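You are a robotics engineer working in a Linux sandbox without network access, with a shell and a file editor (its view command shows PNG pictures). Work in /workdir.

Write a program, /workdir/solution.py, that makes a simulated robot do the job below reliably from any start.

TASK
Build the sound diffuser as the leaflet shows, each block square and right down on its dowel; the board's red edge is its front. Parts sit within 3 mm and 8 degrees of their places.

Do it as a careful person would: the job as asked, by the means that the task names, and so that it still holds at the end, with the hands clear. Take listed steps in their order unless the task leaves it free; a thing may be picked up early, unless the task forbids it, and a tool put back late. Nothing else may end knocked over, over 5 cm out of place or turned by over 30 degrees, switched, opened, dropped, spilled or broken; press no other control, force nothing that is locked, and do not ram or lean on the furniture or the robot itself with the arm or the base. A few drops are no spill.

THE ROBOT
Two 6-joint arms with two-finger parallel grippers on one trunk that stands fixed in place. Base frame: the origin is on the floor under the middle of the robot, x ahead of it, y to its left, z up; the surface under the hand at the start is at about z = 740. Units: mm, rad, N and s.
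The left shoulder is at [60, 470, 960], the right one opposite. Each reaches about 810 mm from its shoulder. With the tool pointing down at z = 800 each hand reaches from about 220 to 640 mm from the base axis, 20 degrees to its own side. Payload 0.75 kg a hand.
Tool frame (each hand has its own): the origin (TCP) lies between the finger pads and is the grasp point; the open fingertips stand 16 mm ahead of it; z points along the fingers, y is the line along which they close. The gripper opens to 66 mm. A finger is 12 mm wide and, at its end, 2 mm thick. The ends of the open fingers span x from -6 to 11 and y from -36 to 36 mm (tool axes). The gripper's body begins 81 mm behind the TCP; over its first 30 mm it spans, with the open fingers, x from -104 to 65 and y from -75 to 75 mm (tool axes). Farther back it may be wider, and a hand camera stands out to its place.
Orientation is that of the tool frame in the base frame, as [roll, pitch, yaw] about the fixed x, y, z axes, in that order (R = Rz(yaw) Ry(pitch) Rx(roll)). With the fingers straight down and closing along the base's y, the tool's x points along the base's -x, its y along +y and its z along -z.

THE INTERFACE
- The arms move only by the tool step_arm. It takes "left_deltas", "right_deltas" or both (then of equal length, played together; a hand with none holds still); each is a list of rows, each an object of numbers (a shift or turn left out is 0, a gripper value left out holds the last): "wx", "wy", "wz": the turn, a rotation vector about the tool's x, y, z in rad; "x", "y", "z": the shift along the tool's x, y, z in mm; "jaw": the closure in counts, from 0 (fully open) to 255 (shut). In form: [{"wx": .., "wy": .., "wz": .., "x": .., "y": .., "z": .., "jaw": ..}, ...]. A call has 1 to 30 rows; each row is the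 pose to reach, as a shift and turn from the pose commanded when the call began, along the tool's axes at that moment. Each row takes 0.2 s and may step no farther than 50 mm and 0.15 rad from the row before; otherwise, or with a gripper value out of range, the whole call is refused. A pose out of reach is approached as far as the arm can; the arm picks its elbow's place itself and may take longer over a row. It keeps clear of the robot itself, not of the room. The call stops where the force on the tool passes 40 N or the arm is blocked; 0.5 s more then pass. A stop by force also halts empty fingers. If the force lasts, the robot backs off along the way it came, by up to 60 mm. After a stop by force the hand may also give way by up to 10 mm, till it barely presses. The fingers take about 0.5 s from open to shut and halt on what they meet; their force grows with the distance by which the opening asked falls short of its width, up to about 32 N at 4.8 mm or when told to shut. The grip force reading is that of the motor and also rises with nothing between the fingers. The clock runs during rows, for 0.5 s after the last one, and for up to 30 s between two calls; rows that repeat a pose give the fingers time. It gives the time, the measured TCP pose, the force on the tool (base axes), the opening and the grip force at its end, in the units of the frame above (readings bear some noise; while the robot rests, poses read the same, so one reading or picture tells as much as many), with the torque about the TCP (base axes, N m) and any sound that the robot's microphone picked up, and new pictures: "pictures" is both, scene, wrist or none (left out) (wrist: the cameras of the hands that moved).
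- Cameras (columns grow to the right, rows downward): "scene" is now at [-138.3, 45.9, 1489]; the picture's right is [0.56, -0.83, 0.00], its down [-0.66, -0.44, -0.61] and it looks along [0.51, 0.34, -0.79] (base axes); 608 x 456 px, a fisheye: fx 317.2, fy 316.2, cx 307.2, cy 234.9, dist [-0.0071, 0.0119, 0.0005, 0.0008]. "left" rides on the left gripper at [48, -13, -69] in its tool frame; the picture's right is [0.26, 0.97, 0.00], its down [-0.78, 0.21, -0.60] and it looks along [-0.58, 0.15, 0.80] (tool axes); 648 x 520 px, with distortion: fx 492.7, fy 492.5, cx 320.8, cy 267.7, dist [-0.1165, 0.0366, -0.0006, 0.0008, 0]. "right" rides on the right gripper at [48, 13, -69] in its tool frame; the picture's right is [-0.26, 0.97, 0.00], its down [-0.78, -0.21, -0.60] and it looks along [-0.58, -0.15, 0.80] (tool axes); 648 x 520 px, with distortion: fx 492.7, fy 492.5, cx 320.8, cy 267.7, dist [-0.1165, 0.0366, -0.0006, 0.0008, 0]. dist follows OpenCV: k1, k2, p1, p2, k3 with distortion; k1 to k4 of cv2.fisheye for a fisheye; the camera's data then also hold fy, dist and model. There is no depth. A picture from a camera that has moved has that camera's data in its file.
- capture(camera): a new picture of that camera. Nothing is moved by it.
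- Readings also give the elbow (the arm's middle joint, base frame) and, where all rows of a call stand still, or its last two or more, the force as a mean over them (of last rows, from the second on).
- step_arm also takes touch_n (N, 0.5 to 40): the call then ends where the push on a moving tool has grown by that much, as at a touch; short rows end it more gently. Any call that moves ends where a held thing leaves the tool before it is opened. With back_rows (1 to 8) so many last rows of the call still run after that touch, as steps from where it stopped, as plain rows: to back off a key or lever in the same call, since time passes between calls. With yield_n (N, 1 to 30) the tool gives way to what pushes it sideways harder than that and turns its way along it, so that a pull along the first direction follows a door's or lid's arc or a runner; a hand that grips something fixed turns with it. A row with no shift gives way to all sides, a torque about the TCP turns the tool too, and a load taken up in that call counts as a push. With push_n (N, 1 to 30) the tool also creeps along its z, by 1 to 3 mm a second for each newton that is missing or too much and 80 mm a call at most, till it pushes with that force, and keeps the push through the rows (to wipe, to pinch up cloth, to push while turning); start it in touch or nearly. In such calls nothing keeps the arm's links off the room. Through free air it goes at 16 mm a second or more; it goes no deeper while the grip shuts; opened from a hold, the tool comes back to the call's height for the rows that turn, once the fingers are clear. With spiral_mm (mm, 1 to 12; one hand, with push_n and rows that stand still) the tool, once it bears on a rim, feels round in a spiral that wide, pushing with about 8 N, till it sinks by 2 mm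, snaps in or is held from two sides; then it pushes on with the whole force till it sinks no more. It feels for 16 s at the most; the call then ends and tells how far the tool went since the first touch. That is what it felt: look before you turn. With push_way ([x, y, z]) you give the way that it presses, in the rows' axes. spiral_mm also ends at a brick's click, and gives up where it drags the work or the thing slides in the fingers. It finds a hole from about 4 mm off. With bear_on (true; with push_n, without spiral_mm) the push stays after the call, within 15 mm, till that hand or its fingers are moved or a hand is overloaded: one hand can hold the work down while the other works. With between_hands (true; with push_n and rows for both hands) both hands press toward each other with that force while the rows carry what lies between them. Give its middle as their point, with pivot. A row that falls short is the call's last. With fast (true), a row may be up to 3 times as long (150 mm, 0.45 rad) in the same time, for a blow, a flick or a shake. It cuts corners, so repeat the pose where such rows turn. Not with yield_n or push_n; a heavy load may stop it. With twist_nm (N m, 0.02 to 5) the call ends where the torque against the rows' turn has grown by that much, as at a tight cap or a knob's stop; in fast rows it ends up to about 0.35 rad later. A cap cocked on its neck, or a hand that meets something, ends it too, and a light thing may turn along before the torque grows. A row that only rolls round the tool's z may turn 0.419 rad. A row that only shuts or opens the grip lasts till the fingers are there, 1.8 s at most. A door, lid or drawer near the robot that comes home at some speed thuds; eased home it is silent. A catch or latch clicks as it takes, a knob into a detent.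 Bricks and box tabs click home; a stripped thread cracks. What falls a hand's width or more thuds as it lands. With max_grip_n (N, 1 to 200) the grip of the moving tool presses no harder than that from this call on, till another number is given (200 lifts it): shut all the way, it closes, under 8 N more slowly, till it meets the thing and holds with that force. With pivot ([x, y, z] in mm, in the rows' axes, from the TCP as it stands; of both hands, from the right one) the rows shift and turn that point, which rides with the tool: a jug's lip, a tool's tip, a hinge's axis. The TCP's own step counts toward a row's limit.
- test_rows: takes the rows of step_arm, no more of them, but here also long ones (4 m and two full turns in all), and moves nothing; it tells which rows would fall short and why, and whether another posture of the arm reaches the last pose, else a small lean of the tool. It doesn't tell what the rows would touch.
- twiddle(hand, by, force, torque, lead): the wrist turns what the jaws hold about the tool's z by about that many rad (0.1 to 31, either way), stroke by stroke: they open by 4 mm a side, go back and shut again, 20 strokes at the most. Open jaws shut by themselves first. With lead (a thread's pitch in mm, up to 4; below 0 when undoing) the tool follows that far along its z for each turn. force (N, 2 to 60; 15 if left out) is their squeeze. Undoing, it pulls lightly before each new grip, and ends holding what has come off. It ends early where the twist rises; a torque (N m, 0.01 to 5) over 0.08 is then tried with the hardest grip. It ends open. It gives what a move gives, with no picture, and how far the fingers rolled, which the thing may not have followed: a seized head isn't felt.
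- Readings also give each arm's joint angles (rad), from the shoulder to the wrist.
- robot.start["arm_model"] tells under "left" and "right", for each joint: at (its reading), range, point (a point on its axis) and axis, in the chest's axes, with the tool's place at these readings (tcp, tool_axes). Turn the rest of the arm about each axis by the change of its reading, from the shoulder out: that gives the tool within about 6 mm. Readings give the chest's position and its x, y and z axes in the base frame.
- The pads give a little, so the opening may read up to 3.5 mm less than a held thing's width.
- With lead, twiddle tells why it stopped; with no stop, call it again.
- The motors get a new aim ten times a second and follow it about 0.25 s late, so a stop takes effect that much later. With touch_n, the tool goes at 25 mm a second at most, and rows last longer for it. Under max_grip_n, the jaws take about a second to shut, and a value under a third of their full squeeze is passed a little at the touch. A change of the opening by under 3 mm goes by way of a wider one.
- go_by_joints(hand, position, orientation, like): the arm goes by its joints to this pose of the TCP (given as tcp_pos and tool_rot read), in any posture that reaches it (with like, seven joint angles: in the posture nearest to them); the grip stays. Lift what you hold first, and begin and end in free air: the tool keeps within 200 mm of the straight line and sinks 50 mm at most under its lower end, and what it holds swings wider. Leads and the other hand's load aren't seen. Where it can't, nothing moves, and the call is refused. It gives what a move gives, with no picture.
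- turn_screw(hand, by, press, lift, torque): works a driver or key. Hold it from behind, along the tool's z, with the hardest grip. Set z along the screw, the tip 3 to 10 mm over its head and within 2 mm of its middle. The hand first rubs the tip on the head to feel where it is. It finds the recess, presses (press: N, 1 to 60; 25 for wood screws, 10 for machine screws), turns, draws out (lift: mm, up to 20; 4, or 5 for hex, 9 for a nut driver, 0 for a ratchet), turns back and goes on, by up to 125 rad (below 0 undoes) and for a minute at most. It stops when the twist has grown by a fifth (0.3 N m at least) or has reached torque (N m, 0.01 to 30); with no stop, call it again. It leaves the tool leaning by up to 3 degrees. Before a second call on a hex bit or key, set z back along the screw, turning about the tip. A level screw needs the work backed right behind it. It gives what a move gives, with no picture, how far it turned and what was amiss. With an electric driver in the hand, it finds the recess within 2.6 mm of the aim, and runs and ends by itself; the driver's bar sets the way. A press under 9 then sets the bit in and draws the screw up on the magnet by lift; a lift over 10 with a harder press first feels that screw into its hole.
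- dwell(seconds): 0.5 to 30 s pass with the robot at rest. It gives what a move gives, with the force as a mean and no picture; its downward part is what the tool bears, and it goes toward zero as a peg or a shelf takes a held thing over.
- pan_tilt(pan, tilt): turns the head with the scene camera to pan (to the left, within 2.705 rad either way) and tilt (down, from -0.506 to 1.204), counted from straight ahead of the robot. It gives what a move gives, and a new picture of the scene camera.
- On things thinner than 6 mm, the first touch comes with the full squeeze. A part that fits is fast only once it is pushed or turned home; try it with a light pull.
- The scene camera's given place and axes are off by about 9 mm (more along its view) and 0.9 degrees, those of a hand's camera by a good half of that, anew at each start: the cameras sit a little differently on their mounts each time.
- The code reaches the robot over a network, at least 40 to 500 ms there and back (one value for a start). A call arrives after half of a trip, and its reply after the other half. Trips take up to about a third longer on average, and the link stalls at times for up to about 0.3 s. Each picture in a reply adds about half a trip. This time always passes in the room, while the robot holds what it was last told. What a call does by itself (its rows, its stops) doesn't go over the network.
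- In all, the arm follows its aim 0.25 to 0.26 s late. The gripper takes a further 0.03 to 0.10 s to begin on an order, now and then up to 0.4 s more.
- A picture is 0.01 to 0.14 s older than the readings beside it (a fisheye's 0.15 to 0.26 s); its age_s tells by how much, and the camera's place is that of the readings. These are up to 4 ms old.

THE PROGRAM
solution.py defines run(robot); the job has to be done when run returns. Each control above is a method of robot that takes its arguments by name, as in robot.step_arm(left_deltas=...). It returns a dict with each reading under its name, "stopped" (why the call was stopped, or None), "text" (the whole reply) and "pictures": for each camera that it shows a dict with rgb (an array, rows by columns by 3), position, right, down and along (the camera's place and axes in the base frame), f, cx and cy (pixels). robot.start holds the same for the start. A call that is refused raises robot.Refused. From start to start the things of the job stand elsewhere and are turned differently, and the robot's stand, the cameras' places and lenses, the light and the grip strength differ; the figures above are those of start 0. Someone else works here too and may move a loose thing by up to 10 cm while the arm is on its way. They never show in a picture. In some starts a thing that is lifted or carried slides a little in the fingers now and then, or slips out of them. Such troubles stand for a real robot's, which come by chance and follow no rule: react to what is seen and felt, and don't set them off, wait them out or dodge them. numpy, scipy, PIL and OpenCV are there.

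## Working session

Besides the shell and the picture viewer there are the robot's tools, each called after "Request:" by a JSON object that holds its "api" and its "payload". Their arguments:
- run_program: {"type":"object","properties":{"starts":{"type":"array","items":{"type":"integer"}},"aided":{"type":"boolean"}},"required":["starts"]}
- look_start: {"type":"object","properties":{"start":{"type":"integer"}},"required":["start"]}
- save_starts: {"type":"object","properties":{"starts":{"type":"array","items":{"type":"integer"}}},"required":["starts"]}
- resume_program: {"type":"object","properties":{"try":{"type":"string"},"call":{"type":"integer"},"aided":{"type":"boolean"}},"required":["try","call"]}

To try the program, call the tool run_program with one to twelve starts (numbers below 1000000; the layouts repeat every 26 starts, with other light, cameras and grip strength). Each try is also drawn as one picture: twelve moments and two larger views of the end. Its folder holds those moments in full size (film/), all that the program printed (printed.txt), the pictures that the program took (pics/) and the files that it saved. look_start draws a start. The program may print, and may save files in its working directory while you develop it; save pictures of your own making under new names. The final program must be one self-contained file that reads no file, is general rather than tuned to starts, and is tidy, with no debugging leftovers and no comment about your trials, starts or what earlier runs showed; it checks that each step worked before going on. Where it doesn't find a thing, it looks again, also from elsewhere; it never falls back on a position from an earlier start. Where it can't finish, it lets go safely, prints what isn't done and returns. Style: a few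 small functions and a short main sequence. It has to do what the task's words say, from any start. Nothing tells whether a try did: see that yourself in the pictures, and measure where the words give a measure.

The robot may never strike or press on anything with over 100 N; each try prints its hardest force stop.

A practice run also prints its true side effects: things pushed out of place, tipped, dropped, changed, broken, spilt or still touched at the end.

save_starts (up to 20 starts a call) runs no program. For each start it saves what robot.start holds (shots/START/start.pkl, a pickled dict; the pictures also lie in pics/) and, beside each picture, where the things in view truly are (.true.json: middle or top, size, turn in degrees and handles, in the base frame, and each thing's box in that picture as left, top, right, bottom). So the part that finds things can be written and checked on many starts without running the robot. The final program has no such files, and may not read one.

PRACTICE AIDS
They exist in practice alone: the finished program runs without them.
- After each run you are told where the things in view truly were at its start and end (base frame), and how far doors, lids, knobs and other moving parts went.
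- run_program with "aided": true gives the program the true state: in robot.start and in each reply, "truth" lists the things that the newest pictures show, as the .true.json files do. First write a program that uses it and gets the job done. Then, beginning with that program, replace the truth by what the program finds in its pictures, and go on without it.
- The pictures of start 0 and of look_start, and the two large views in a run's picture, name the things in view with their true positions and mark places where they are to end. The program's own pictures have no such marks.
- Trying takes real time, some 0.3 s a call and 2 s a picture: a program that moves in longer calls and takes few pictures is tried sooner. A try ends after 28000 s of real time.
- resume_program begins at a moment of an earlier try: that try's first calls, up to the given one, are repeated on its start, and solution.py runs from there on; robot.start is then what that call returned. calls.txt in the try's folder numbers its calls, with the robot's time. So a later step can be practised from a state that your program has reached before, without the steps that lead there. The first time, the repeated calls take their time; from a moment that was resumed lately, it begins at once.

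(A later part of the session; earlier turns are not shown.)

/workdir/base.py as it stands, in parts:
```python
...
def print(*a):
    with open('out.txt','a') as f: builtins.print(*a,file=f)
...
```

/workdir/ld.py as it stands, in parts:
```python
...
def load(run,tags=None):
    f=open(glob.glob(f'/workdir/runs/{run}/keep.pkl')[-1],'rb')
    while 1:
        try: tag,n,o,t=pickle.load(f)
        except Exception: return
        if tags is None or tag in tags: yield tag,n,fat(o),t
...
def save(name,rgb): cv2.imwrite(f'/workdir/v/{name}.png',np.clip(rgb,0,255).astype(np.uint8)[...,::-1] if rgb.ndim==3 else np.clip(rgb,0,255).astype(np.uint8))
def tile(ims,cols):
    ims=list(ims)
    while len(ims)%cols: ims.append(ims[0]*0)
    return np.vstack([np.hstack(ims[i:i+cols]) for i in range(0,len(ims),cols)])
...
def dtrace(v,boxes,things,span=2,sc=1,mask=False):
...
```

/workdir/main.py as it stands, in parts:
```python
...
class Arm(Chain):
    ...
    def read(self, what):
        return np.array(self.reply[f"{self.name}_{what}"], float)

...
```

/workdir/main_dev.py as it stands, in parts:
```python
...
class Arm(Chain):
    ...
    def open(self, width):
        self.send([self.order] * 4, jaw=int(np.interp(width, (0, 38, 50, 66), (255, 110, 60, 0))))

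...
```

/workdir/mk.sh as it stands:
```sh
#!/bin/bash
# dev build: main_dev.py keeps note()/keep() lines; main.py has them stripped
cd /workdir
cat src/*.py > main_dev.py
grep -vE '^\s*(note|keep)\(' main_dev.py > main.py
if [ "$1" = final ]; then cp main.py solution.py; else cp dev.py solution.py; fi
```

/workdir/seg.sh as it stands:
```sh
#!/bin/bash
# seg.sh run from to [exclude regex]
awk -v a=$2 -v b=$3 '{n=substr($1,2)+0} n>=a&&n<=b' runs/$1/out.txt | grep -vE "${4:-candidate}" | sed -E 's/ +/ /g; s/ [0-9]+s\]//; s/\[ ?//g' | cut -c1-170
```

Request:
{"api": "run_program", "payload": {"starts": [119,131,139,149,152,1005], "aided": true}}

```text
start 119: the program ran to its end; ended at 1936 s after 1078 calls; force stops 0; side effects: none; picture: runs/022_start119/film.png
truly, at the start (base frame, mm): dowelled board middle [454.0, 124.0, 755.0], turned -84.0 degrees; short cream block middle [287.0, 258.0, 752.0], turned 151.0 degrees; short cream block middle [304.0, 80.0, 752.0], turned -123.0 degrees; short cream block middle [303.0, 4.0, 752.0], turned -121.0 degrees; short cream block middle [433.0, 342.0, 752.0], turned -79.0 degrees; teal block middle [291.0, 153.0, 777.0], turned -20.0 degrees; teal block middle [392.0, -13.0, 777.0], turned -87.0 degrees; orange block middle [417.0, -78.0, 765.0], turned -83.0 degrees; teal block middle [550.0, 374.0, 777.0], turned -91.0 degrees; teal block middle [422.0, 275.0, 777.0], turned -116.0 degrees; tall brown block middle [489.0, -32.0, 790.0], turned -88.0 degrees; orange block middle [484.0, -127.0, 765.0], turned -93.0 degrees; orange block middle [621.0, 361.0, 765.0], turned 42.0 degrees; tall brown block middle [560.0, 292.0, 790.0], turned -8.0 degrees; tall brown block middle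 [607.0, -23.0, 790.0], turned -94.0 degrees; tall brown block middle [595.0, -99.0, 790.0], turned -94.0 degrees
truly, at the end (base frame, mm): dowelled board middle [450.0, 125.0, 755.0], turned -86.0 degrees; short cream block middle [431.0, 103.0, 770.0], turned 94.0 degrees; short cream block middle [465.0, 186.0, 770.0], turned 4.0 degrees; short cream block middle [514.0, 70.0, 770.0], turned -176.0 degrees; short cream block middle [388.0, 140.0, 770.0], turned -176.0 degrees; teal block middle [434.0, 64.0, 795.0], turned 5.0 degrees; teal block middle [511.0, 110.0, 795.0], turned -86.0 degrees; orange block middle [508.0, 149.0, 783.0], turned -86.0 degrees; teal block middle [468.0, 147.0, 795.0], turned 94.0 degrees; teal block middle [425.0, 183.0, 795.0], turned 4.0 degrees; tall brown block middle [394.0, 61.0, 808.0], turned 5.0 degrees; orange block middle [474.0, 67.0, 783.0], turned -86.0 degrees; orange block middle [392.0, 100.0, 783.0], turned 95.0 degrees; tall brown block middle [471.0, 107.0, 808.0], turned -85.0 degrees; tall brown block middle [428.0, 143.0, 808.0], turned -86.0 degrees; tall brown block middle [505.0, 189.0, 808.0], turned 4.0 degrees
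Taking stock again: the cream block is not where it was.

start 131: the program ran to its end; ended at 2030 s after 1041 calls; force stops 0; side effects: none; picture: runs/022_start131/film.png
truly, at the start (base frame, mm): dowelled board middle [542.0, 142.0, 755.0], turned -93.0 degrees; short cream block middle [353.0, 234.0, 752.0], turned -5.0 degrees; short cream block middle [381.0, 55.0, 752.0], turned 137.0 degrees; short cream block middle [360.0, -29.0, 752.0], turned -70.0 degrees; short cream block middle [416.0, 329.0, 752.0], turned -125.0 degrees; teal block middle [396.0, 150.0, 777.0], turned -55.0 degrees; teal block middle [463.0, -6.0, 777.0], turned 98.0 degrees; orange block middle [470.0, -87.0, 765.0], turned -84.0 degrees; teal block middle [557.0, 339.0, 777.0], turned -88.0 degrees; teal block middle [483.0, 287.0, 777.0], turned -87.0 degrees; tall brown block middle [533.0, -26.0, 790.0], turned -90.0 degrees; orange block middle [545.0, -90.0, 765.0], turned -71.0 degrees; orange block middle [623.0, 366.0, 765.0], turned 154.0 degrees; tall brown block middle [663.0, 300.0, 790.0], turned -27.0 degrees; tall brown block middle [639.0, 10.0, 790.0], turned -80.0 degrees; tall brown block middle [630.0, -83.0, 790.0], turned -75.0 degrees
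truly, at the end (base frame, mm): dowelled board middle [535.0, 147.0, 755.0], turned -94.0 degrees; short cream block middle [558.0, 205.0, 770.0], turned -4.0 degrees; short cream block middle [514.0, 128.0, 770.0], turned 177.0 degrees; short cream block middle [591.0, 83.0, 770.0], turned -4.0 degrees; short cream block middle [476.0, 170.0, 770.0], turned -94.0 degrees; teal block middle [511.0, 88.0, 795.0], turned -3.0 degrees; teal block middle [593.0, 123.0, 795.0], turned 87.0 degrees; orange block middle [551.0, 86.0, 783.0], turned 87.0 degrees; teal block middle [519.0, 208.0, 795.0], turned -94.0 degrees; teal block middle [556.0, 165.0, 795.0], turned -94.0 degrees; tall brown block middle [598.0, 203.0, 808.0], turned -4.0 degrees; orange block middle [474.0, 131.0, 783.0], turned 87.0 degrees; orange block middle [596.0, 163.0, 783.0], turned 176.0 degrees; tall brown block middle [553.0, 126.0, 808.0], turned -3.0 degrees; tall brown block middle [516.0, 168.0, 808.0], turned -94.0 degrees; tall brown block middle [471.0, 90.0, 808.0], turned -3.0 degrees
Taking stock again: the orange block is not where it was.

start 139: the program ran to its end; ended at 1520 s after 846 calls; force stops 0; side effects: none; picture: runs/022_start139/film.png
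truly, at the start (base frame, mm): dowelled board middle [491.0, 116.0, 755.0], turned -90.0 degrees; short cream block middle [308.0, 287.0, 752.0], turned 33.0 degrees; short cream block middle [345.0, -15.0, 752.0], turned 159.0 degrees; short cream block middle [280.0, -134.0, 752.0], turned -11.0 degrees; short cream block middle [295.0, 213.0, 752.0], turned -70.0 degrees; teal block middle [410.0, 248.0, 777.0], turned -81.0 degrees; teal block middle [449.0, -25.0, 777.0], turned -162.0 degrees; orange block middle [411.0, -124.0, 765.0], turned -87.0 degrees; teal block middle [556.0, 259.0, 777.0], turned -93.0 degrees; teal block middle [481.0, 280.0, 777.0], turned -109.0 degrees; tall brown block middle [513.0, -16.0, 790.0], turned -93.0 degrees; orange block middle [529.0, -124.0, 765.0], turned -114.0 degrees; orange block middle [613.0, 310.0, 765.0], turned -179.0 degrees; tall brown block middle [624.0, 234.0, 790.0], turned -122.0 degrees; tall brown block middle [598.0, -31.0, 790.0], turned -109.0 degrees; tall brown block middle [600.0, -112.0, 790.0], turned 126.0 degrees
truly, at the end (base frame, mm): dowelled board middle [487.0, 116.0, 755.0], turned -90.0 degrees; short cream block middle [427.0, 136.0, 770.0], turned 90.0 degrees; short cream block middle [468.0, 96.0, 770.0], turned -180.0 degrees; short cream block middle [548.0, 56.0, 770.0], turned 0.0 degrees; short cream block middle [507.0, 176.0, 770.0], turned 0.0 degrees; teal block middle [548.0, 96.0, 795.0], turned -90.0 degrees; teal block middle [467.0, 176.0, 795.0], turned -90.0 degrees; orange block middle [548.0, 136.0, 783.0], turned -90.0 degrees; teal block middle [508.0, 136.0, 795.0], turned -90.0 degrees; teal block middle [467.0, 56.0, 795.0], turned -180.0 degrees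; tall brown block middle [547.0, 176.0, 808.0], turned -90.0 degrees; orange block middle [427.0, 96.0, 783.0], turned -90.0 degrees; orange block middle [508.0, 56.0, 783.0], turned -180.0 degrees; tall brown block middle [507.0, 96.0, 808.0], turned -90.0 degrees; tall brown block middle [467.0, 136.0, 808.0], turned -180.0 degrees; tall brown block middle [427.0, 56.0, 808.0], turned 180.0 degrees

start 149: the program ran to its end; ended at 2722 s after 1249 calls; force stops 0; side effects: none; picture: runs/022_start149/film.png
truly, at the start (base frame, mm): dowelled board middle [500.0, 132.0, 755.0], turned -89.0 degrees; short cream block middle [342.0, 276.0, 752.0], turned -44.0 degrees; short cream block middle [337.0, 0.0, 752.0], turned -103.0 degrees; short cream block middle [411.0, -79.0, 752.0], turned -109.0 degrees; short cream block middle [409.0, 316.0, 752.0], turned -68.0 degrees; teal block middle [369.0, 149.0, 777.0], turned -11.0 degrees; teal block middle [446.0, -9.0, 777.0], turned -99.0 degrees; orange block middle [478.0, -76.0, 765.0], turned -81.0 degrees; teal block middle [479.0, 279.0, 777.0], turned -75.0 degrees; teal block middle [636.0, 271.0, 777.0], turned -71.0 degrees; tall brown block middle [545.0, -15.0, 790.0], turned -108.0 degrees; orange block middle [568.0, -78.0, 765.0], turned -94.0 degrees; orange block middle [562.0, 281.0, 765.0], turned -88.0 degrees; tall brown block middle [649.0, 204.0, 790.0], turned -121.0 degrees; tall brown block middle [645.0, 14.0, 790.0], turned -101.0 degrees; tall brown block middle [634.0, -81.0, 790.0], turned -59.0 degrees
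truly, at the end (base frame, mm): dowelled board middle [497.0, 133.0, 755.0], turned -90.0 degrees; short cream block middle [478.0, 113.0, 770.0], turned 0.0 degrees; short cream block middle [558.0, 73.0, 770.0], turned -90.0 degrees; short cream block middle [438.0, 152.0, 770.0], turned -180.0 degrees; short cream block middle [517.0, 193.0, 770.0], turned 0.0 degrees; teal block middle [478.0, 73.0, 795.0], turned 0.0 degrees; teal block middle [558.0, 113.0, 795.0], turned -90.0 degrees; orange block middle [557.0, 153.0, 783.0], turned 91.0 degrees; teal block middle [518.0, 153.0, 795.0], turned -90.0 degrees; teal block middle [477.0, 193.0, 795.0], turned 0.0 degrees; tall brown block middle [557.0, 194.0, 808.0], turned 90.0 degrees; orange block middle [438.0, 113.0, 783.0], turned -90.0 degrees; orange block middle [518.0, 73.0, 783.0], turned -89.0 degrees; tall brown block middle [517.0, 113.0, 808.0], turned -90.0 degrees; tall brown block middle [438.0, 73.0, 808.0], turned 1.0 degrees; tall brown block middle [478.0, 153.0, 808.0], turned 91.0 degrees
Taking stock again: the cream block is not where it was.
Taking stock again: the brown block hangs by its edge.
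Taking stock again: the brown block hangs by its edge.

start 152: the program ran to its end; ended at 1729 s after 883 calls; force stops 0; side effects: none; picture: runs/022_start152/film.png
truly, at the start (base frame, mm): dowelled board middle [521.0, 133.0, 755.0], turned -90.0 degrees; short cream block middle [293.0, 201.0, 752.0], turned -39.0 degrees; short cream block middle [366.0, 121.0, 752.0], turned -113.0 degrees; short cream block middle [324.0, -127.0, 752.0], turned -94.0 degrees; short cream block middle [390.0, 340.0, 752.0], turned -119.0 degrees; teal block middle [427.0, 275.0, 777.0], turned -84.0 degrees; teal block middle [371.0, 47.0, 777.0], turned -103.0 degrees; orange block middle [393.0, -34.0, 765.0], turned -77.0 degrees; teal block middle [537.0, 364.0, 777.0], turned -64.0 degrees; teal block middle [380.0, 196.0, 777.0], turned -106.0 degrees; tall brown block middle [499.0, -4.0, 790.0], turned -87.0 degrees; orange block middle [501.0, -128.0, 765.0], turned -78.0 degrees; orange block middle [614.0, 350.0, 765.0], turned 6.0 degrees; tall brown block middle [569.0, 273.0, 790.0], turned -65.0 degrees; tall brown block middle [628.0, -7.0, 790.0], turned -70.0 degrees; tall brown block middle [564.0, -77.0, 790.0], turned -99.0 degrees
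truly, at the end (base frame, mm): dowelled board middle [521.0, 132.0, 755.0], turned -90.0 degrees; short cream block middle [501.0, 112.0, 770.0], turned 0.0 degrees; short cream block middle [541.0, 192.0, 770.0], turned 0.0 degrees; short cream block middle [581.0, 72.0, 770.0], turned -89.0 degrees; short cream block middle [461.0, 151.0, 770.0], turned 90.0 degrees; teal block middle [501.0, 72.0, 795.0], turned 0.0 degrees; teal block middle [581.0, 112.0, 795.0], turned -90.0 degrees; orange block middle [541.0, 72.0, 783.0], turned 0.0 degrees; teal block middle [501.0, 192.0, 795.0], turned 0.0 degrees; teal block middle [541.0, 152.0, 795.0], turned -90.0 degrees; tall brown block middle [541.0, 112.0, 808.0], turned 1.0 degrees; orange block middle [581.0, 152.0, 783.0], turned 90.0 degrees; orange block middle [461.0, 112.0, 783.0], turned 90.0 degrees; tall brown block middle [581.0, 192.0, 808.0], turned -180.0 degrees; tall brown block middle [501.0, 152.0, 808.0], turned 0.0 degrees; tall brown block middle [461.0, 72.0, 808.0], turned -90.0 degrees

start 1005: the program ran to its end; ended at 7236 s after 3397 calls; force stops 0; side effects: df block5 on the floor; picture: runs/022_start1005/film.png
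truly, at the start (base frame, mm): dowelled board middle [526.0, 132.0, 755.0], turned -82.0 degrees; short cream block middle [336.0, 287.0, 752.0], turned -78.0 degrees; short cream block middle [314.0, 175.0, 752.0], turned -154.0 degrees; short cream block middle [294.0, -119.0, 752.0], turned -91.0 degrees; short cream block middle [416.0, 346.0, 752.0], turned -90.0 degrees; teal block middle [421.0, 279.0, 777.0], turned -74.0 degrees; teal block middle [355.0, -8.0, 777.0], turned -106.0 degrees; orange block middle [423.0, -91.0, 765.0], turned -92.0 degrees; teal block middle [576.0, 369.0, 777.0], turned -103.0 degrees; teal block middle [486.0, 298.0, 777.0], turned -114.0 degrees; tall brown block middle [490.0, -32.0, 790.0], turned -89.0 degrees; orange block middle [530.0, -100.0, 765.0], turned -92.0 degrees; orange block middle [616.0, 306.0, 765.0], turned -104.0 degrees; tall brown block middle [551.0, 272.0, 790.0], turned 87.0 degrees; tall brown block middle [602.0, -22.0, 790.0], turned -57.0 degrees; tall brown block middle [610.0, -89.0, 790.0], turned -114.0 degrees
truly, at the end (base frame, mm): dowelled board middle [521.0, 135.0, 755.0], turned -83.0 degrees; short cream block middle [533.0, 197.0, 770.0], turned -83.0 degrees; short cream block middle [504.0, 113.0, 770.0], turned -173.0 degrees; short cream block middle [588.0, 83.0, 770.0], turned -173.0 degrees; short cream block middle [459.0, 147.0, 770.0], turned -174.0 degrees; teal block middle [583.0, 122.0, 795.0], turned 97.0 degrees; teal block middle [508.0, 73.0, 795.0], turned 97.0 degrees; orange block middle [548.0, 78.0, 783.0], turned -82.0 degrees; teal block middle [538.0, 157.0, 795.0], turned -83.0 degrees; tall brown block middle [490.0, -32.0, 790.0], turned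 -89.0 degrees; orange block middle [464.0, 108.0, 783.0], turned 7.0 degrees; orange block middle [578.0, 162.0, 783.0], turned -173.0 degrees; tall brown block middle [305.0, 64.0, 790.0], turned 1.0 degrees; tall brown block middle [602.0, -22.0, 790.0], turned -57.0 degrees; tall brown block middle [610.0, -89.0, 790.0], turned -114.0 degrees; valve shield middle [310.0, -253.0, 773.0], turned 90.0 degrees
Taking stock again: the left arm: practice drop.
Taking stock again: the left arm: practice drop.
Taking stock again: the left arm: practice drop.
Taking stock again: the left arm: practice drop.
Taking stock again: the left arm: practice drop.
Taking stock again: the left arm: practice drop.
Taking stock again: the right arm: practice drop.
Taking stock again: the left arm: practice drop.
Taking stock again: the cream block is not where it was.
Taking stock again: something is in the way of the orange block.
Taking stock again: the left arm: practice drop.
Taking stock again: the left arm: practice drop.
Taking stock again: no block for the next dowel can be reached.
Taking stock again: no block for the next dowel can be reached.
Taking stock again: no block for the next dowel can be reached.
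Taking stock again: no block for the next dowel can be reached.
Taking stock again: no block for the next dowel can be reached.
Taking stock again: no block for the next dowel can be reached.
Taking stock again: no block for the next dowel can be reached.
Taking stock again: no block for the next dowel can be reached.
Taking stock again: no block for the next dowel can be reached.
Taking stock again: no block for the next dowel can be reached.
Not done. Blocks still to be set: brown, brown, teal, brown, brown
```

```bash
cd /workdir; python3 rep.py 022_start119 022_start13 022_start149 022_start152 | cut -c1-1500;  python3 rep.py 022_start1005 | sed -E 's/array//g; s/\[[0-9]+ [0-9]+s\] //g' | cut -c1-2600; cat dry1.txt | sed -E 's/(<no block[^>]*> )+/<nb> /; s/ cpu.* (<nb> )?\{/ {/' | cut -c1-200
```

```text
022_start119 C6(@148 sway4 settle10) C0 C0(@221 sway3) tl18 cl42 C0(@311 hover0.0 [315 605s] TROUBLE the cream block is not where it was [415 811s] STOCK 12 3 []) C0 or12 O12 or18 O0 tl36 ol18 O0 T6(@671 down[-0.0, -2.07, 3.65]) T0(@710 load0.75 slide2[-1  0 -1] slide3[1 0 1] sway3) T12(@752 slide0[-1 -4  0] slide2[1 0 1]) T6(@792 slide2[ 2 -1  2]) B24(@832 load0.79) B30(@873 load0.75 down[0.5, -0.45, 3.46] slide2[ 2 -1  1] slide3[ 1 -1  1] sway4) br24 B24(@948 load0.82 board0.0) br54 B6(@1023 load0.72 slide2[2 0 1] slide3[1 0 1] sway5) [1078 1936s] real 1550 cpu 124
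022_start131 C24(@150 settle10) C0 C0(@218 sway7) C0(@253 load0.83 sway4) or6(@291 load0.82) O18(@318 sway1) ol6(@357 slide2[-2  0 -3]) O12(@385 moved4 down[-0.94, 0.87, 3.26] slide0[-3 -2  0]) or12(@424 down[0.49, 1.49, 3.45]) O0(@454 hover0.0 [458 921s] TROUBLE the orange block is not where it was [559 1148s] STOCK 9 6 []) O0(@562 sway6) T24 T12 T12(@673 sway1 settle9) T6(@720 sway5) B12(@763 down[0.84, -0.7, 3.93] slide2[ 2 -1  2] sway1) br24 B18(@840 board0.0 down[0.01, 0.6, 4.98] slide2[ 1 -1  1]) br30(@884 down[0.41, 0.99, 5.04]) B12(@910 down[0.5, -1.37, 3.91] slide2[ 2 -1  1] sway1) br54(@959 load0.7) B12(@985 slide2[ 2 -1  1] sway4) [1041 2030s] real 1559 cpu 103
022_start139 C24(@148 sway1) C0(@182 down[0.14, -0.73, 4.0]) C0(@213 sway2) C0(@246 load0.7) O12(@279 down[1.19, 0.61, 3.88] sway0) or6(@322 slide1[2 0 2]) O6(@348 down[0.09, -1.59, 3.64] slide0[ 0 -3  0]) or12 O0 T18 T18 T0(@518 sway3) T24(@565 slide2[ 1 -1  1] slide3[ 1 -1  1] sway7) B18(@608 slide2[ 2 -1  1] slide3[ 2 -1  1] sway4) B36(@651 load0.8 board0.0) br18 B12 br36 B6(@796 down[0.38, -1.3, 3.48]) [846 1520s] real 1303 cpu 76
022_start149 C18(@149 hover0.0 board0.74 [153 384s] TROUBLE the cream block is not where it was [253 628s] STOCK 15 0 []) C18(@257 load0.84) C0 C0 C24(@348 down[-0.68, 3.02, -3.15] slide0[-2 -3  0]) O12(@384 sway2) or6(@423 slide1[0 3 0]) O6(@455 down[0.82, -0.97, 3.36]) bl30(@490 slide1[2 3 2] slide2[2 1 1]) or24(@524 load0.82 slide1[1 0 2]) O0(@553 moved3) T18(@589 sway1) T6 T6(@665 slide1[1 5 0] sway3) T12(@710 down[2.25, 0.23, 3.24]) B18(@752 load0.83) B12(@795 board0.0) bl54(@841 load0.7) B6(@868 load0.79 moved3 slide2[2 0 1]) br36(@915 slide0[10 13 -1] [927 1980s] TROUBLE the brown block hangs by its edge) br35(@930 slide1[ 3 -2  2] [1036 2231s] STOCK 1 14 []) br36(@1043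 slide0[10 12 -1] [1054 2281s] TROUBLE the brown block hangs by its edge) br35(@1057 [1163 2532s] STOCK 1 14 []) br30(@1170 down[0.63, 0.44, 5.7] slide0[ 1 -3  0]) B6(@1198 load0.77 slide0[-1 -3  0]) [1249 2721s] real 1924 cpu 132
022_start152 C36 C0(@176 settle10) C0 tl12 C24 O18(@304 sway1) or12(@345 down[-1.05, 2.26, 3.32]) O12(@373 sway8) O0 T24 T12(@484 load0.83 slide2[ 1 -1  1]) T12 tl24 T6(@594 slide2[1 0 1] sway4) B24(@635 load0.75 slide0[ 2 -3  1]) B12 br24 B18(@751 settle9) br48 B18 [883 1729s] real 1399 cpu 81
022_start1005 C30(@148 DROP [377.6, -84.7, 900.8] STOCK 15 0 []) C30(@265 DROP [490.1, -26.3, 900.6] STOCK 15 0 [('cream', ([496., -17., 853.]), ([-0.01, -0.01,  1.  ]))]) cr18 C30(@412 sway1) C0 C6(@480 DROP [336.6, 286.8, 779.6]) cl6(@493 slide0[ 1 14  0] sway9 STOCK 13 2 []) C6(@610 sway7) tl18(@644 load0.78) tl24 C36 or0(@737 load0.8 slide2[-1  0 -2]) O18(@765 down[0.36, -1.97, 4.73] sway1 settle10) bl12(@810 DROP [556.3, 269.3, 865.2] STOCK 10 5 []) bl12(@930 DROP [353.4, 115.6, 871.3] STOCK 10 5 []) O12(@1050 DROP [614.4, 304.9, 789.0]) ol12(@1064 sway13 STOCK 10 5 [('brown', ([371., 101., 793.]), ([ 0.3 , -0.4 ,  0.87]))]) bl12(@1183 load0.81 slide0[ 0 -3  0] slide2[ 0 -1  0]) O12(@1219 slide0[-2 -3  0] sway1) or6(@1262 DROP [531.4, -101.4, 863.0] STOCK 9 6 [('orange', ([ 531., -134.,  759.]), ([ 0.01, -1.  ,  0.  ]))]) tl0(@1383 board0.72 seated0.33 DROP [501.1, 100.0, 937.5] STOCK 10 5 [('orange', ([ 531., -134.,  759.]), ([ 0.01, -1.  , -0.  ])), ('teal', ([501., 103., 821.]), ([-0., -0., ) tl6(@1504 down[-1.11, 0.01, 3.45]) cl30(@1533 pre0.24 board0.72 moved3 TROUBLE the cream block is not where it was STOCK 10 5 [('orange', ([ 531., -134.,  759.]), ([-0.01,  1.  ,  0.  ])), ('cream', ([510., 114., 772.]), ([ 0.02, -0) cl6 C6(@1667 bmove4) tl6(@1707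 down[0.65, -0.49, 4.05] slide0[-1 -4  0]) bl0(@1737 load0.77) tl12(@1767 down[0.2, -0.76, 4.42]) or0 O42(@1826 load0.82 sway12,12,12,12,12,12,12,12,12,12,12,12 settle13 TROUBLE something is in the way of the orange block) ol42(@1917 sway3 STOCK 9 6 [('orange', ([380.,   6., 765.]), ([ 0., -0., -1.]))]) or42 ol48 O6 T24 T12(@2162 DROP [400.9, 157.5, 948.0] STOCK 7 8 [('teal', ([341., 280., 759.]), ([-0.87,  0.49,  0.  ]))]) T18 T36(@2318 DROP [571.1, 338.3, 938.5] STOCK 5 9 [('teal', ([342., 280., 759.]), ([-0.87,  0.49, -0.  ]))]) tl0 T42(@2464 board0.58 sway9,1 TROUBLE no block for the next dowel can be reached STOCK 4 10 [] TROUBLE no block for the next dowel can be reached STOCK 4 10 [] TROUBLE no block for the next dowel can be reached STOCK 4 10 [] TROUBLE no block for the next dowel can be reached STOCK 4 10 [] TROUBLE no block for the next dowel can be reached STOCK 4 10 [] TROUBLE no block for the next dowel can be reached STOCK 4 10 [] TROUBLE no block for the next dowel can be reached STOCK 4 10 [] TROUBLE no block for the next dowel can be reached STOCK 4 10 [] TROUBLE no block for the next dowel can be reached STOCK 4 10 [] TROUBLE no block for the next dowel can be reached) real 5312 cpu 547
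27 FAIL 3792s {'load': (1.21, ['build', 'put'], 10)}
28 FAIL 4558s {'lamp': (-5.81, [], 0), 'load': (1.21, ['build', 'put'], 21)}
29 ok 3171s {'lamp': (-1.49, [], 0), 'load': (0.93, ['build', 'put', 'lower', 'follow'], 13)}
30 ok 1822s {}
31 FAIL 3450s {}
32 ok 1984s {'arms': (33.36, ['build', 'put', 'travel', 'travel'], 23)}
33 ok 3174s {'load': (1.21, ['build', 'put'], 28)}
34 ok 2356s {'hand': (0.0, ['build', 'take'], 13)}
35 ok 3468s {'arms': (31.24, ['build', 'put', 'travel', 'travel'], 32)}
36 ok 2128s {'lamp': (-5.38, [], 0)}
37 FAIL 2851s {}
38 ok 2214s {'arms': (39.39, ['build', 'put', 'travel', 'travel'], 23)}
39 ok 1730s {}
40 ok 2653s {}
41 ok 2299s {'lamp': (-14.87, [], 0)}
42 ok 2610s {}
43 ok 2589s {'lamp': (9.86, [], 0), 'load': (0.93, ['build', 'take', 'follow'], 19)}
44 ok 1624s {'lamp': (11.51, [], 0)}
45 ok 3141s {'hand': (0.92, ['build', 'put'], 34), 'load': (0.0, ['build', 'put', 'lower', 'follow'], 35)}
46 ok 3412s {}
```

```bash
cd /workdir && ./seg.sh 022_start149 915 936 | head -40; cat > t3.py <<'E'
from ld import *
ims=[]; K=[]
for tag,n,o,t in load('022_start149',('load',)):
    if 920<n<940 or 1175<n<1190:
        v,b,parts=o; T=[x for x in t if 'brown' in x['name']] if isinstance(t,list) else [x for x in t['things'] if 'brown' in x['name']]
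        c=min((np.array(x['centre']) for x in T),key=lambda c:norm(c-b.middle)); print(n,b.middle,c)
        v.clear=v.frame; ims.append(dtrace(v,[b],parts,2,.8,True))
save('a',tile(ims[:4],2))
E
python3 t3.py
```

```text
915 pre 0.97 -0.08 0.12 -0. ]
919 hover 1.0 0.25 -0.75 0.58 0.34] 43
920 settle 0.3 0.28 3.41] 0.35 -0.27 -0.02]
921 settle 0.33 -0.16 1.18] -0.34 0.04 0.04]
922 down 0.25 -0.42 2.57]
927 load 0.87 37.1 9.87 12.97 -1.12] 4
927 TROUBLE the brown block hangs by its edge
927 MOVE brown right unload (array(635., -78., 790.]), 35, 3.2, 0)]
930 load 0.92 37.1 0.11 -0.08 0.06] 2
931 settle 0.51 0.52 2.91] 0.09 0.07 0.03]
932 lower 5 0.29 0.66 2.06] -2.4 -2. -0.2]
933 lower 0 2.77 0.01 0.84] 6.3 4.8 11.1]
935 load 0.94 37.1 2.56 -2.1 1.85] 2
927 [635.07 -77.52 793.57] [633. -81. 793.]
930 [634.32 -75.59 804.9 ] [632. -80. 804.]
935 [635.67 -78.05 791.05] [633. -82. 790.]
1181 [625.63 -78.51 818.7 ] [623. -83. 819.]
1185 [380.59 -31.28 826.63] [378. -34. 826.]
```

View /workdir/v/a.png

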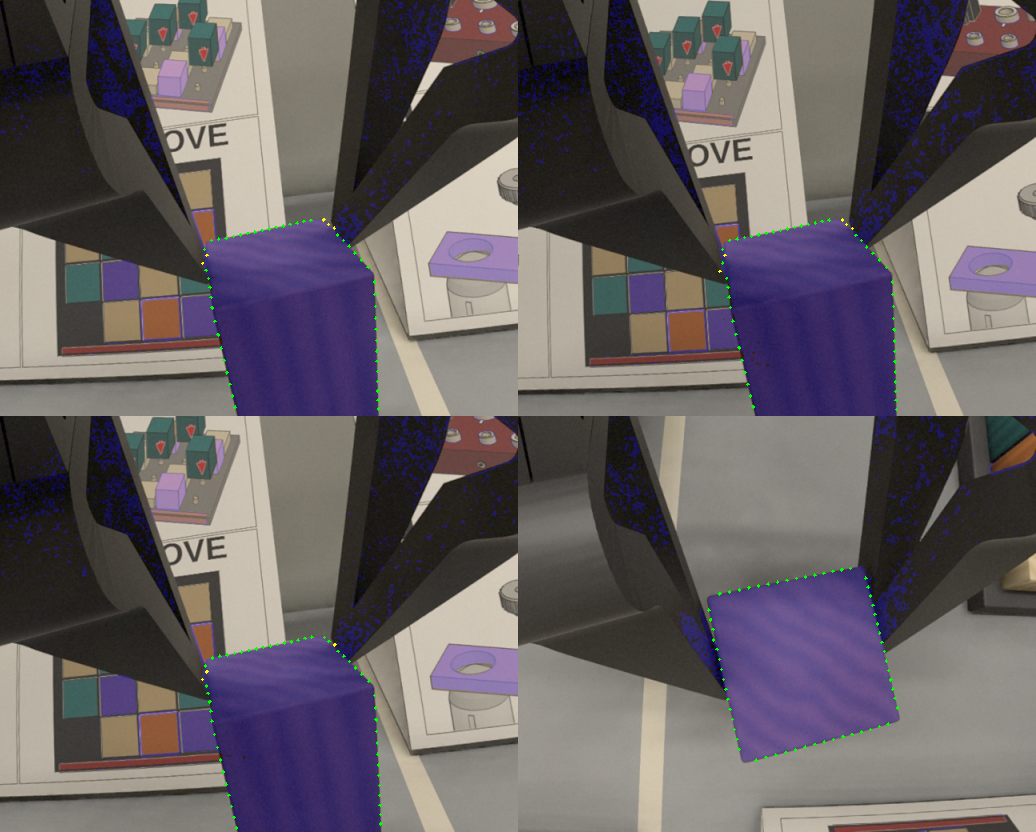

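```bash
cd /workdir && cat > t4.py <<'E'
import pickle,numpy as np
np.set_printoptions(suppress=True,linewidth=220,precision=2)
L=pickle.load(open('runs/022_start149/rec.pkl','rb'))
for i in [*range(920,926),*range(1047,1053),*range(1174,1181)]:
    k,kw,r=L[i]; a='right'
    print(i+1,r.get('time'),k,[(len(v),v[0].get('jaw')) for x,v in kw.items() if 'deltas' in x],*( [r[a+'_tcp_pos'],np.delete(r[a+'_joint angles'],2),r[a+'_width'],r[a+'_finger_force'],r[a+'_ft_force']] if a+'_width' in r else []))
E
python3 t4.py; grep -h "  load" runs/022_start149/out.txt | awk '{gsub(/[][]/," "); if ($6^2+$7^2>9) printf "%s:(%s %s %s) ",$1,$6,$7,$8}'
```

```text
921 1971.9 step_arm [(7, None)] [631.7, -78.1, 866.4] [ 0.68  1.03  0.67 -0.37  0.9   0.52] 60.0 0.1 [-1.6, -2.0, 1.3]
922 1973.5 step_arm [(4, None)] [631.5, -78.1, 840.8] [ 0.68  1.05  0.7  -0.39  0.84  0.55] 60.0 0.2 [2.5, 2.3, 2.8]
923 1974.8 step_arm [(2, None)] [631.0, -78.0, 833.9] [ 0.68  1.06  0.71 -0.39  0.83  0.55] 60.0 0.0 [2.1, 2.8, 1.3]
924 1976.7 step_arm [(4, 255)] [630.4, -77.7, 832.9] [ 0.68  1.06  0.71 -0.39  0.83  0.55] 37.2 26.9 [-4.7, -4.4, 2.1]
925 1978.6 step_arm [(4, None)] [630.3, -78.2, 855.0] [ 0.68  1.05  0.65 -0.36  0.91  0.51] 37.1 26.3 [5.1, 4.0, -2.9]
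926 1980.0 dwell [] [630.6, -77.5, 857.6] [ 0.68  1.05  0.65 -0.36  0.91  0.51] 37.1 26.2 [10.3, 8.6, -2.1]
1048 2271.6 step_arm [(7, None)] [629.3, -79.2, 869.7] [ 0.69  1.01  0.7  -0.39  0.89  0.57] 53.0 0.0 [2.8, 2.6, 1.9]
1049 2273.9 step_arm [(7, None)] [628.6, -79.0, 865.4] [ 0.69  1.02  0.69 -0.4   0.89  0.57] 53.0 0.0 [0.7, 2.2, 2.1]
1050 2275.6 step_arm [(4, None)] [628.4, -78.2, 838.3] [ 0.69  1.05  0.72 -0.42  0.84  0.6 ] 53.0 0.1 [2.2, 2.9, 2.8]
1051 2277.9 step_arm [(4, 255)] [627.8, -77.3, 836.6] [ 0.69  1.05  0.72 -0.41  0.84  0.6 ] 37.1 27.1 [-7.6, -7.4, 2.3]
1052 2279.8 step_arm [(5, None)] [626.0, -79.2, 853.8] [ 0.69  1.03  0.7  -0.4   0.89  0.57] 37.2 26.7 [-0.9, -0.4, -4.2]
1053 2281.1 dwell [] [626.0, -78.9, 854.8] [ 0.69  1.03  0.7  -0.4   0.89  0.57] 37.0 26.4 [5.4, 5.2, -4.3]
1175 2574.7 step_arm [(7, None)] [617.6, -82.7, 864.7] [ 0.68  1.03  0.62 -0.3   1.02 -2.65] 53.0 0.0 [3.2, 2.4, 1.7]
1176 2576.4 step_arm [(4, None)] [617.7, -81.5, 840.5] [ 0.68  1.06  0.66 -0.32  0.96 -2.63] 53.0 0.0 [2.1, 1.9, 3.0]
1177 2577.7 step_arm [(2, None)] [617.3, -81.3, 832.6] [ 0.68  1.07  0.67 -0.32  0.95 -2.62] 53.0 0.1 [0.3, 0.6, 2.1]
1178 2579.5 step_arm [(4, 255)] [617.7, -80.8, 832.0] [ 0.68  1.07  0.67 -0.32  0.94 -2.62] 37.1 26.3 [-1.9, -2.1, 4.2]
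1179 2581.4 step_arm [(5, None)] [614.5, -82.4, 853.1] [ 0.69  1.04  0.64 -0.3   1.01 -2.65] 37.1 26.5 [-1.7, -0.7, -4.0]
1180 2582.8 dwell [] [615.9, -81.5, 860.4] [ 0.69  1.04  0.61 -0.3   1.03 -2.65] 37.1 27.6 [-2.6, -2.8, -3.8]
1181 None capture []
360:(-1.87 -2.58 0.2) 508:(1.61 3.23 1.75) 680:(0.93 4.57 0.27) 927:(9.87 12.97 -1.12) 935:(2.56 -2.1 1.85) 1054:(10.4 11.55 -0.95) 1181:(0.55 -2.97 -0.36) 1209:(-1.2 -2.86 -0.09) 
```

```bash
cd /workdir && echo 0 > drops.txt; ./mk.sh; wc -l main.py; awk 'length>110{print FILENAME": "length": "$0}' src/*.py | grep -vE ': +(note|keep)\(' | cut -c1-200; python3 - <<'E'
import ast,re,collections
s=open('/workdir/main.py').read(); t=ast.parse(s)
names=[n.name for n in ast.walk(t) if isinstance(n,(ast.FunctionDef,ast.ClassDef))]+[n.id for n in ast.walk(t) if isinstance(n,ast.Name) and isinstance(n.ctx,ast.Store)]+[a.asname or a.name for n in ast.walk(t) if isinstance(n,(ast.Import,ast.ImportFrom)) for a in n.names]+[n.attr for n in ast.walk(t) if isinstance(n,ast.Attribute) and isinstance(n.ctx,ast.Store)]
print([n for n in set(names) if len(re.findall(r'\b'+n+r'\b',s))<2])
print([(n.name,n.end_lineno-n.lineno) for n in ast.walk(t) if isinstance(n,ast.FunctionDef) and n.end_lineno-n.lineno>22])
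E
```

```text
1452 main.py
src/b_arm.py: 111:             self.trim -= np.clip(self.inverse(self.pose) - self.inverse(pose), -0.02, 0.02) / (1 + attempt / 2)
src/c_view.py: 118:     rings = [carry(turn("y", -7.5 * DEG), np.c_[0 * angles + depth, radius * np.cos(angles), radius * np.sin(angles)])
src/c_view.py: 115:     slope = np.sqrt(ndimage.gaussian_gradient_magnitude(np.log(picture.rgb[..., 2] + 10), picture.lens["f"] / 230))
src/d_find.py: 124:         tops = [carry(spin @ box.frame, lattice((-0.6, 0.6), (-0.6, 0.6), [1]).reshape(-1, 3) * box.half) for box in riders]
src/d_find.py: 113:     likely = [block for kind in wanted for lying in (False, True) for block in likely_blocks(views, kind, lying)]
src/e_plan.py: 117:     """Boxes for the table, the robot's deck, the leaflets behind the job's ground and the other kit to its right."""
src/e_plan.py: 114:         return Planner(self.arms, [thing for thing in self.things if thing is not block], self.loose, self.ground)
src/e_plan.py: 114:         return Planner(self.arms, self.things, [other for other in self.loose if other is not block], self.ground)
src/e_plan.py: 120:         things, grips = self.around(block), itertools.starmap(Grip, itertools.product(arms, slants, grip_depths(block)))
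src/e_plan.py: 124:         costs = 8 - distances(grid, self.things + fixed).min(0).clip(0, 75) / 15 - inset(self.ground, grid).clip(0, 60) / 20
src/e_plan.py: 114:                         for grip, hold in self.without(block).holds(seat, self.arms[:1], range(0, 55, 6)).items()}
src/e_plan.py: 115:         stops = [Box(stop.kind, stop.pose @ turn("z", side * DEG)) for side in range(0, 360, 90) for stop in stops]
src/e_plan.py: 113:         holds = filter(None, (rate_hold(arm, stop, arm.carrying(stop), self.around(stop), []) for stop in stops))
src/e_plan.py: 118:                    key=lambda hold: hold.cost - 10 * hold.block.upright + norm(gap(held.pose, hold.block.pose) / FAR))
src/e_plan.py: 113:             return self.sparing(holds[0].block).aside(blocker, reserved + holds) or replan(self.sparing(blocker))
src/e_plan.py: 111:         yield from map(self.toward, sorted(seats, key=lambda seat: -norm(seat.middle - self.arms[0].shoulder)))
src/f_job.py: 113: SURVEY = {"left": ((330, 330), (310, 190), (380, 90), (540, 40), (660, 150), (640, 260), (640, 370), (500, 330)),
src/f_job.py: 114:         return not refuted(matches) and norm((seen.middle - block.middle) / [2.5, 2.5, 7]) < 1 and askew < 6 * DEG
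src/f_job.py: 119:         bare = view.shows(grid, self.parts, 4) & (inset(self.ground, grid) > 0) & (norm(grid - view.eye, axis=2) < 420)
src/f_job.py: 111:         found, left.lamp = found or find_board(scene), find_lamp(scene, 24) if left.lamp is None else left.lamp
src/f_job.py: 114:         poses = viewpoints(arm, rough[:3, 3] + 25 * UP, range(-120, 121, 30), (170, 220, 280), range(-60, 61, 30))
src/f_job.py: 115:     close = [view for roll in (-70, 0, 70) for view in job.view(job.arms[0], job.board.middle, (280, 230), [roll])]
src/f_job.py: 111:         aside, limit = np.clip(aside - 0.4 * miss()[:2] * (height > 5), -2, 2), height + 4 if height else slack
src/f_job.py: 113:         room = distances(carry(arm.carrying(place), hand_points(OPENINGS[0])), job.planner().around(place)).min()
['wrap', 'run']
[('calibrate', 28), ('find_tumbled', 25), ('rate_hold', 26), ('take', 27), ('put', 24)]
```

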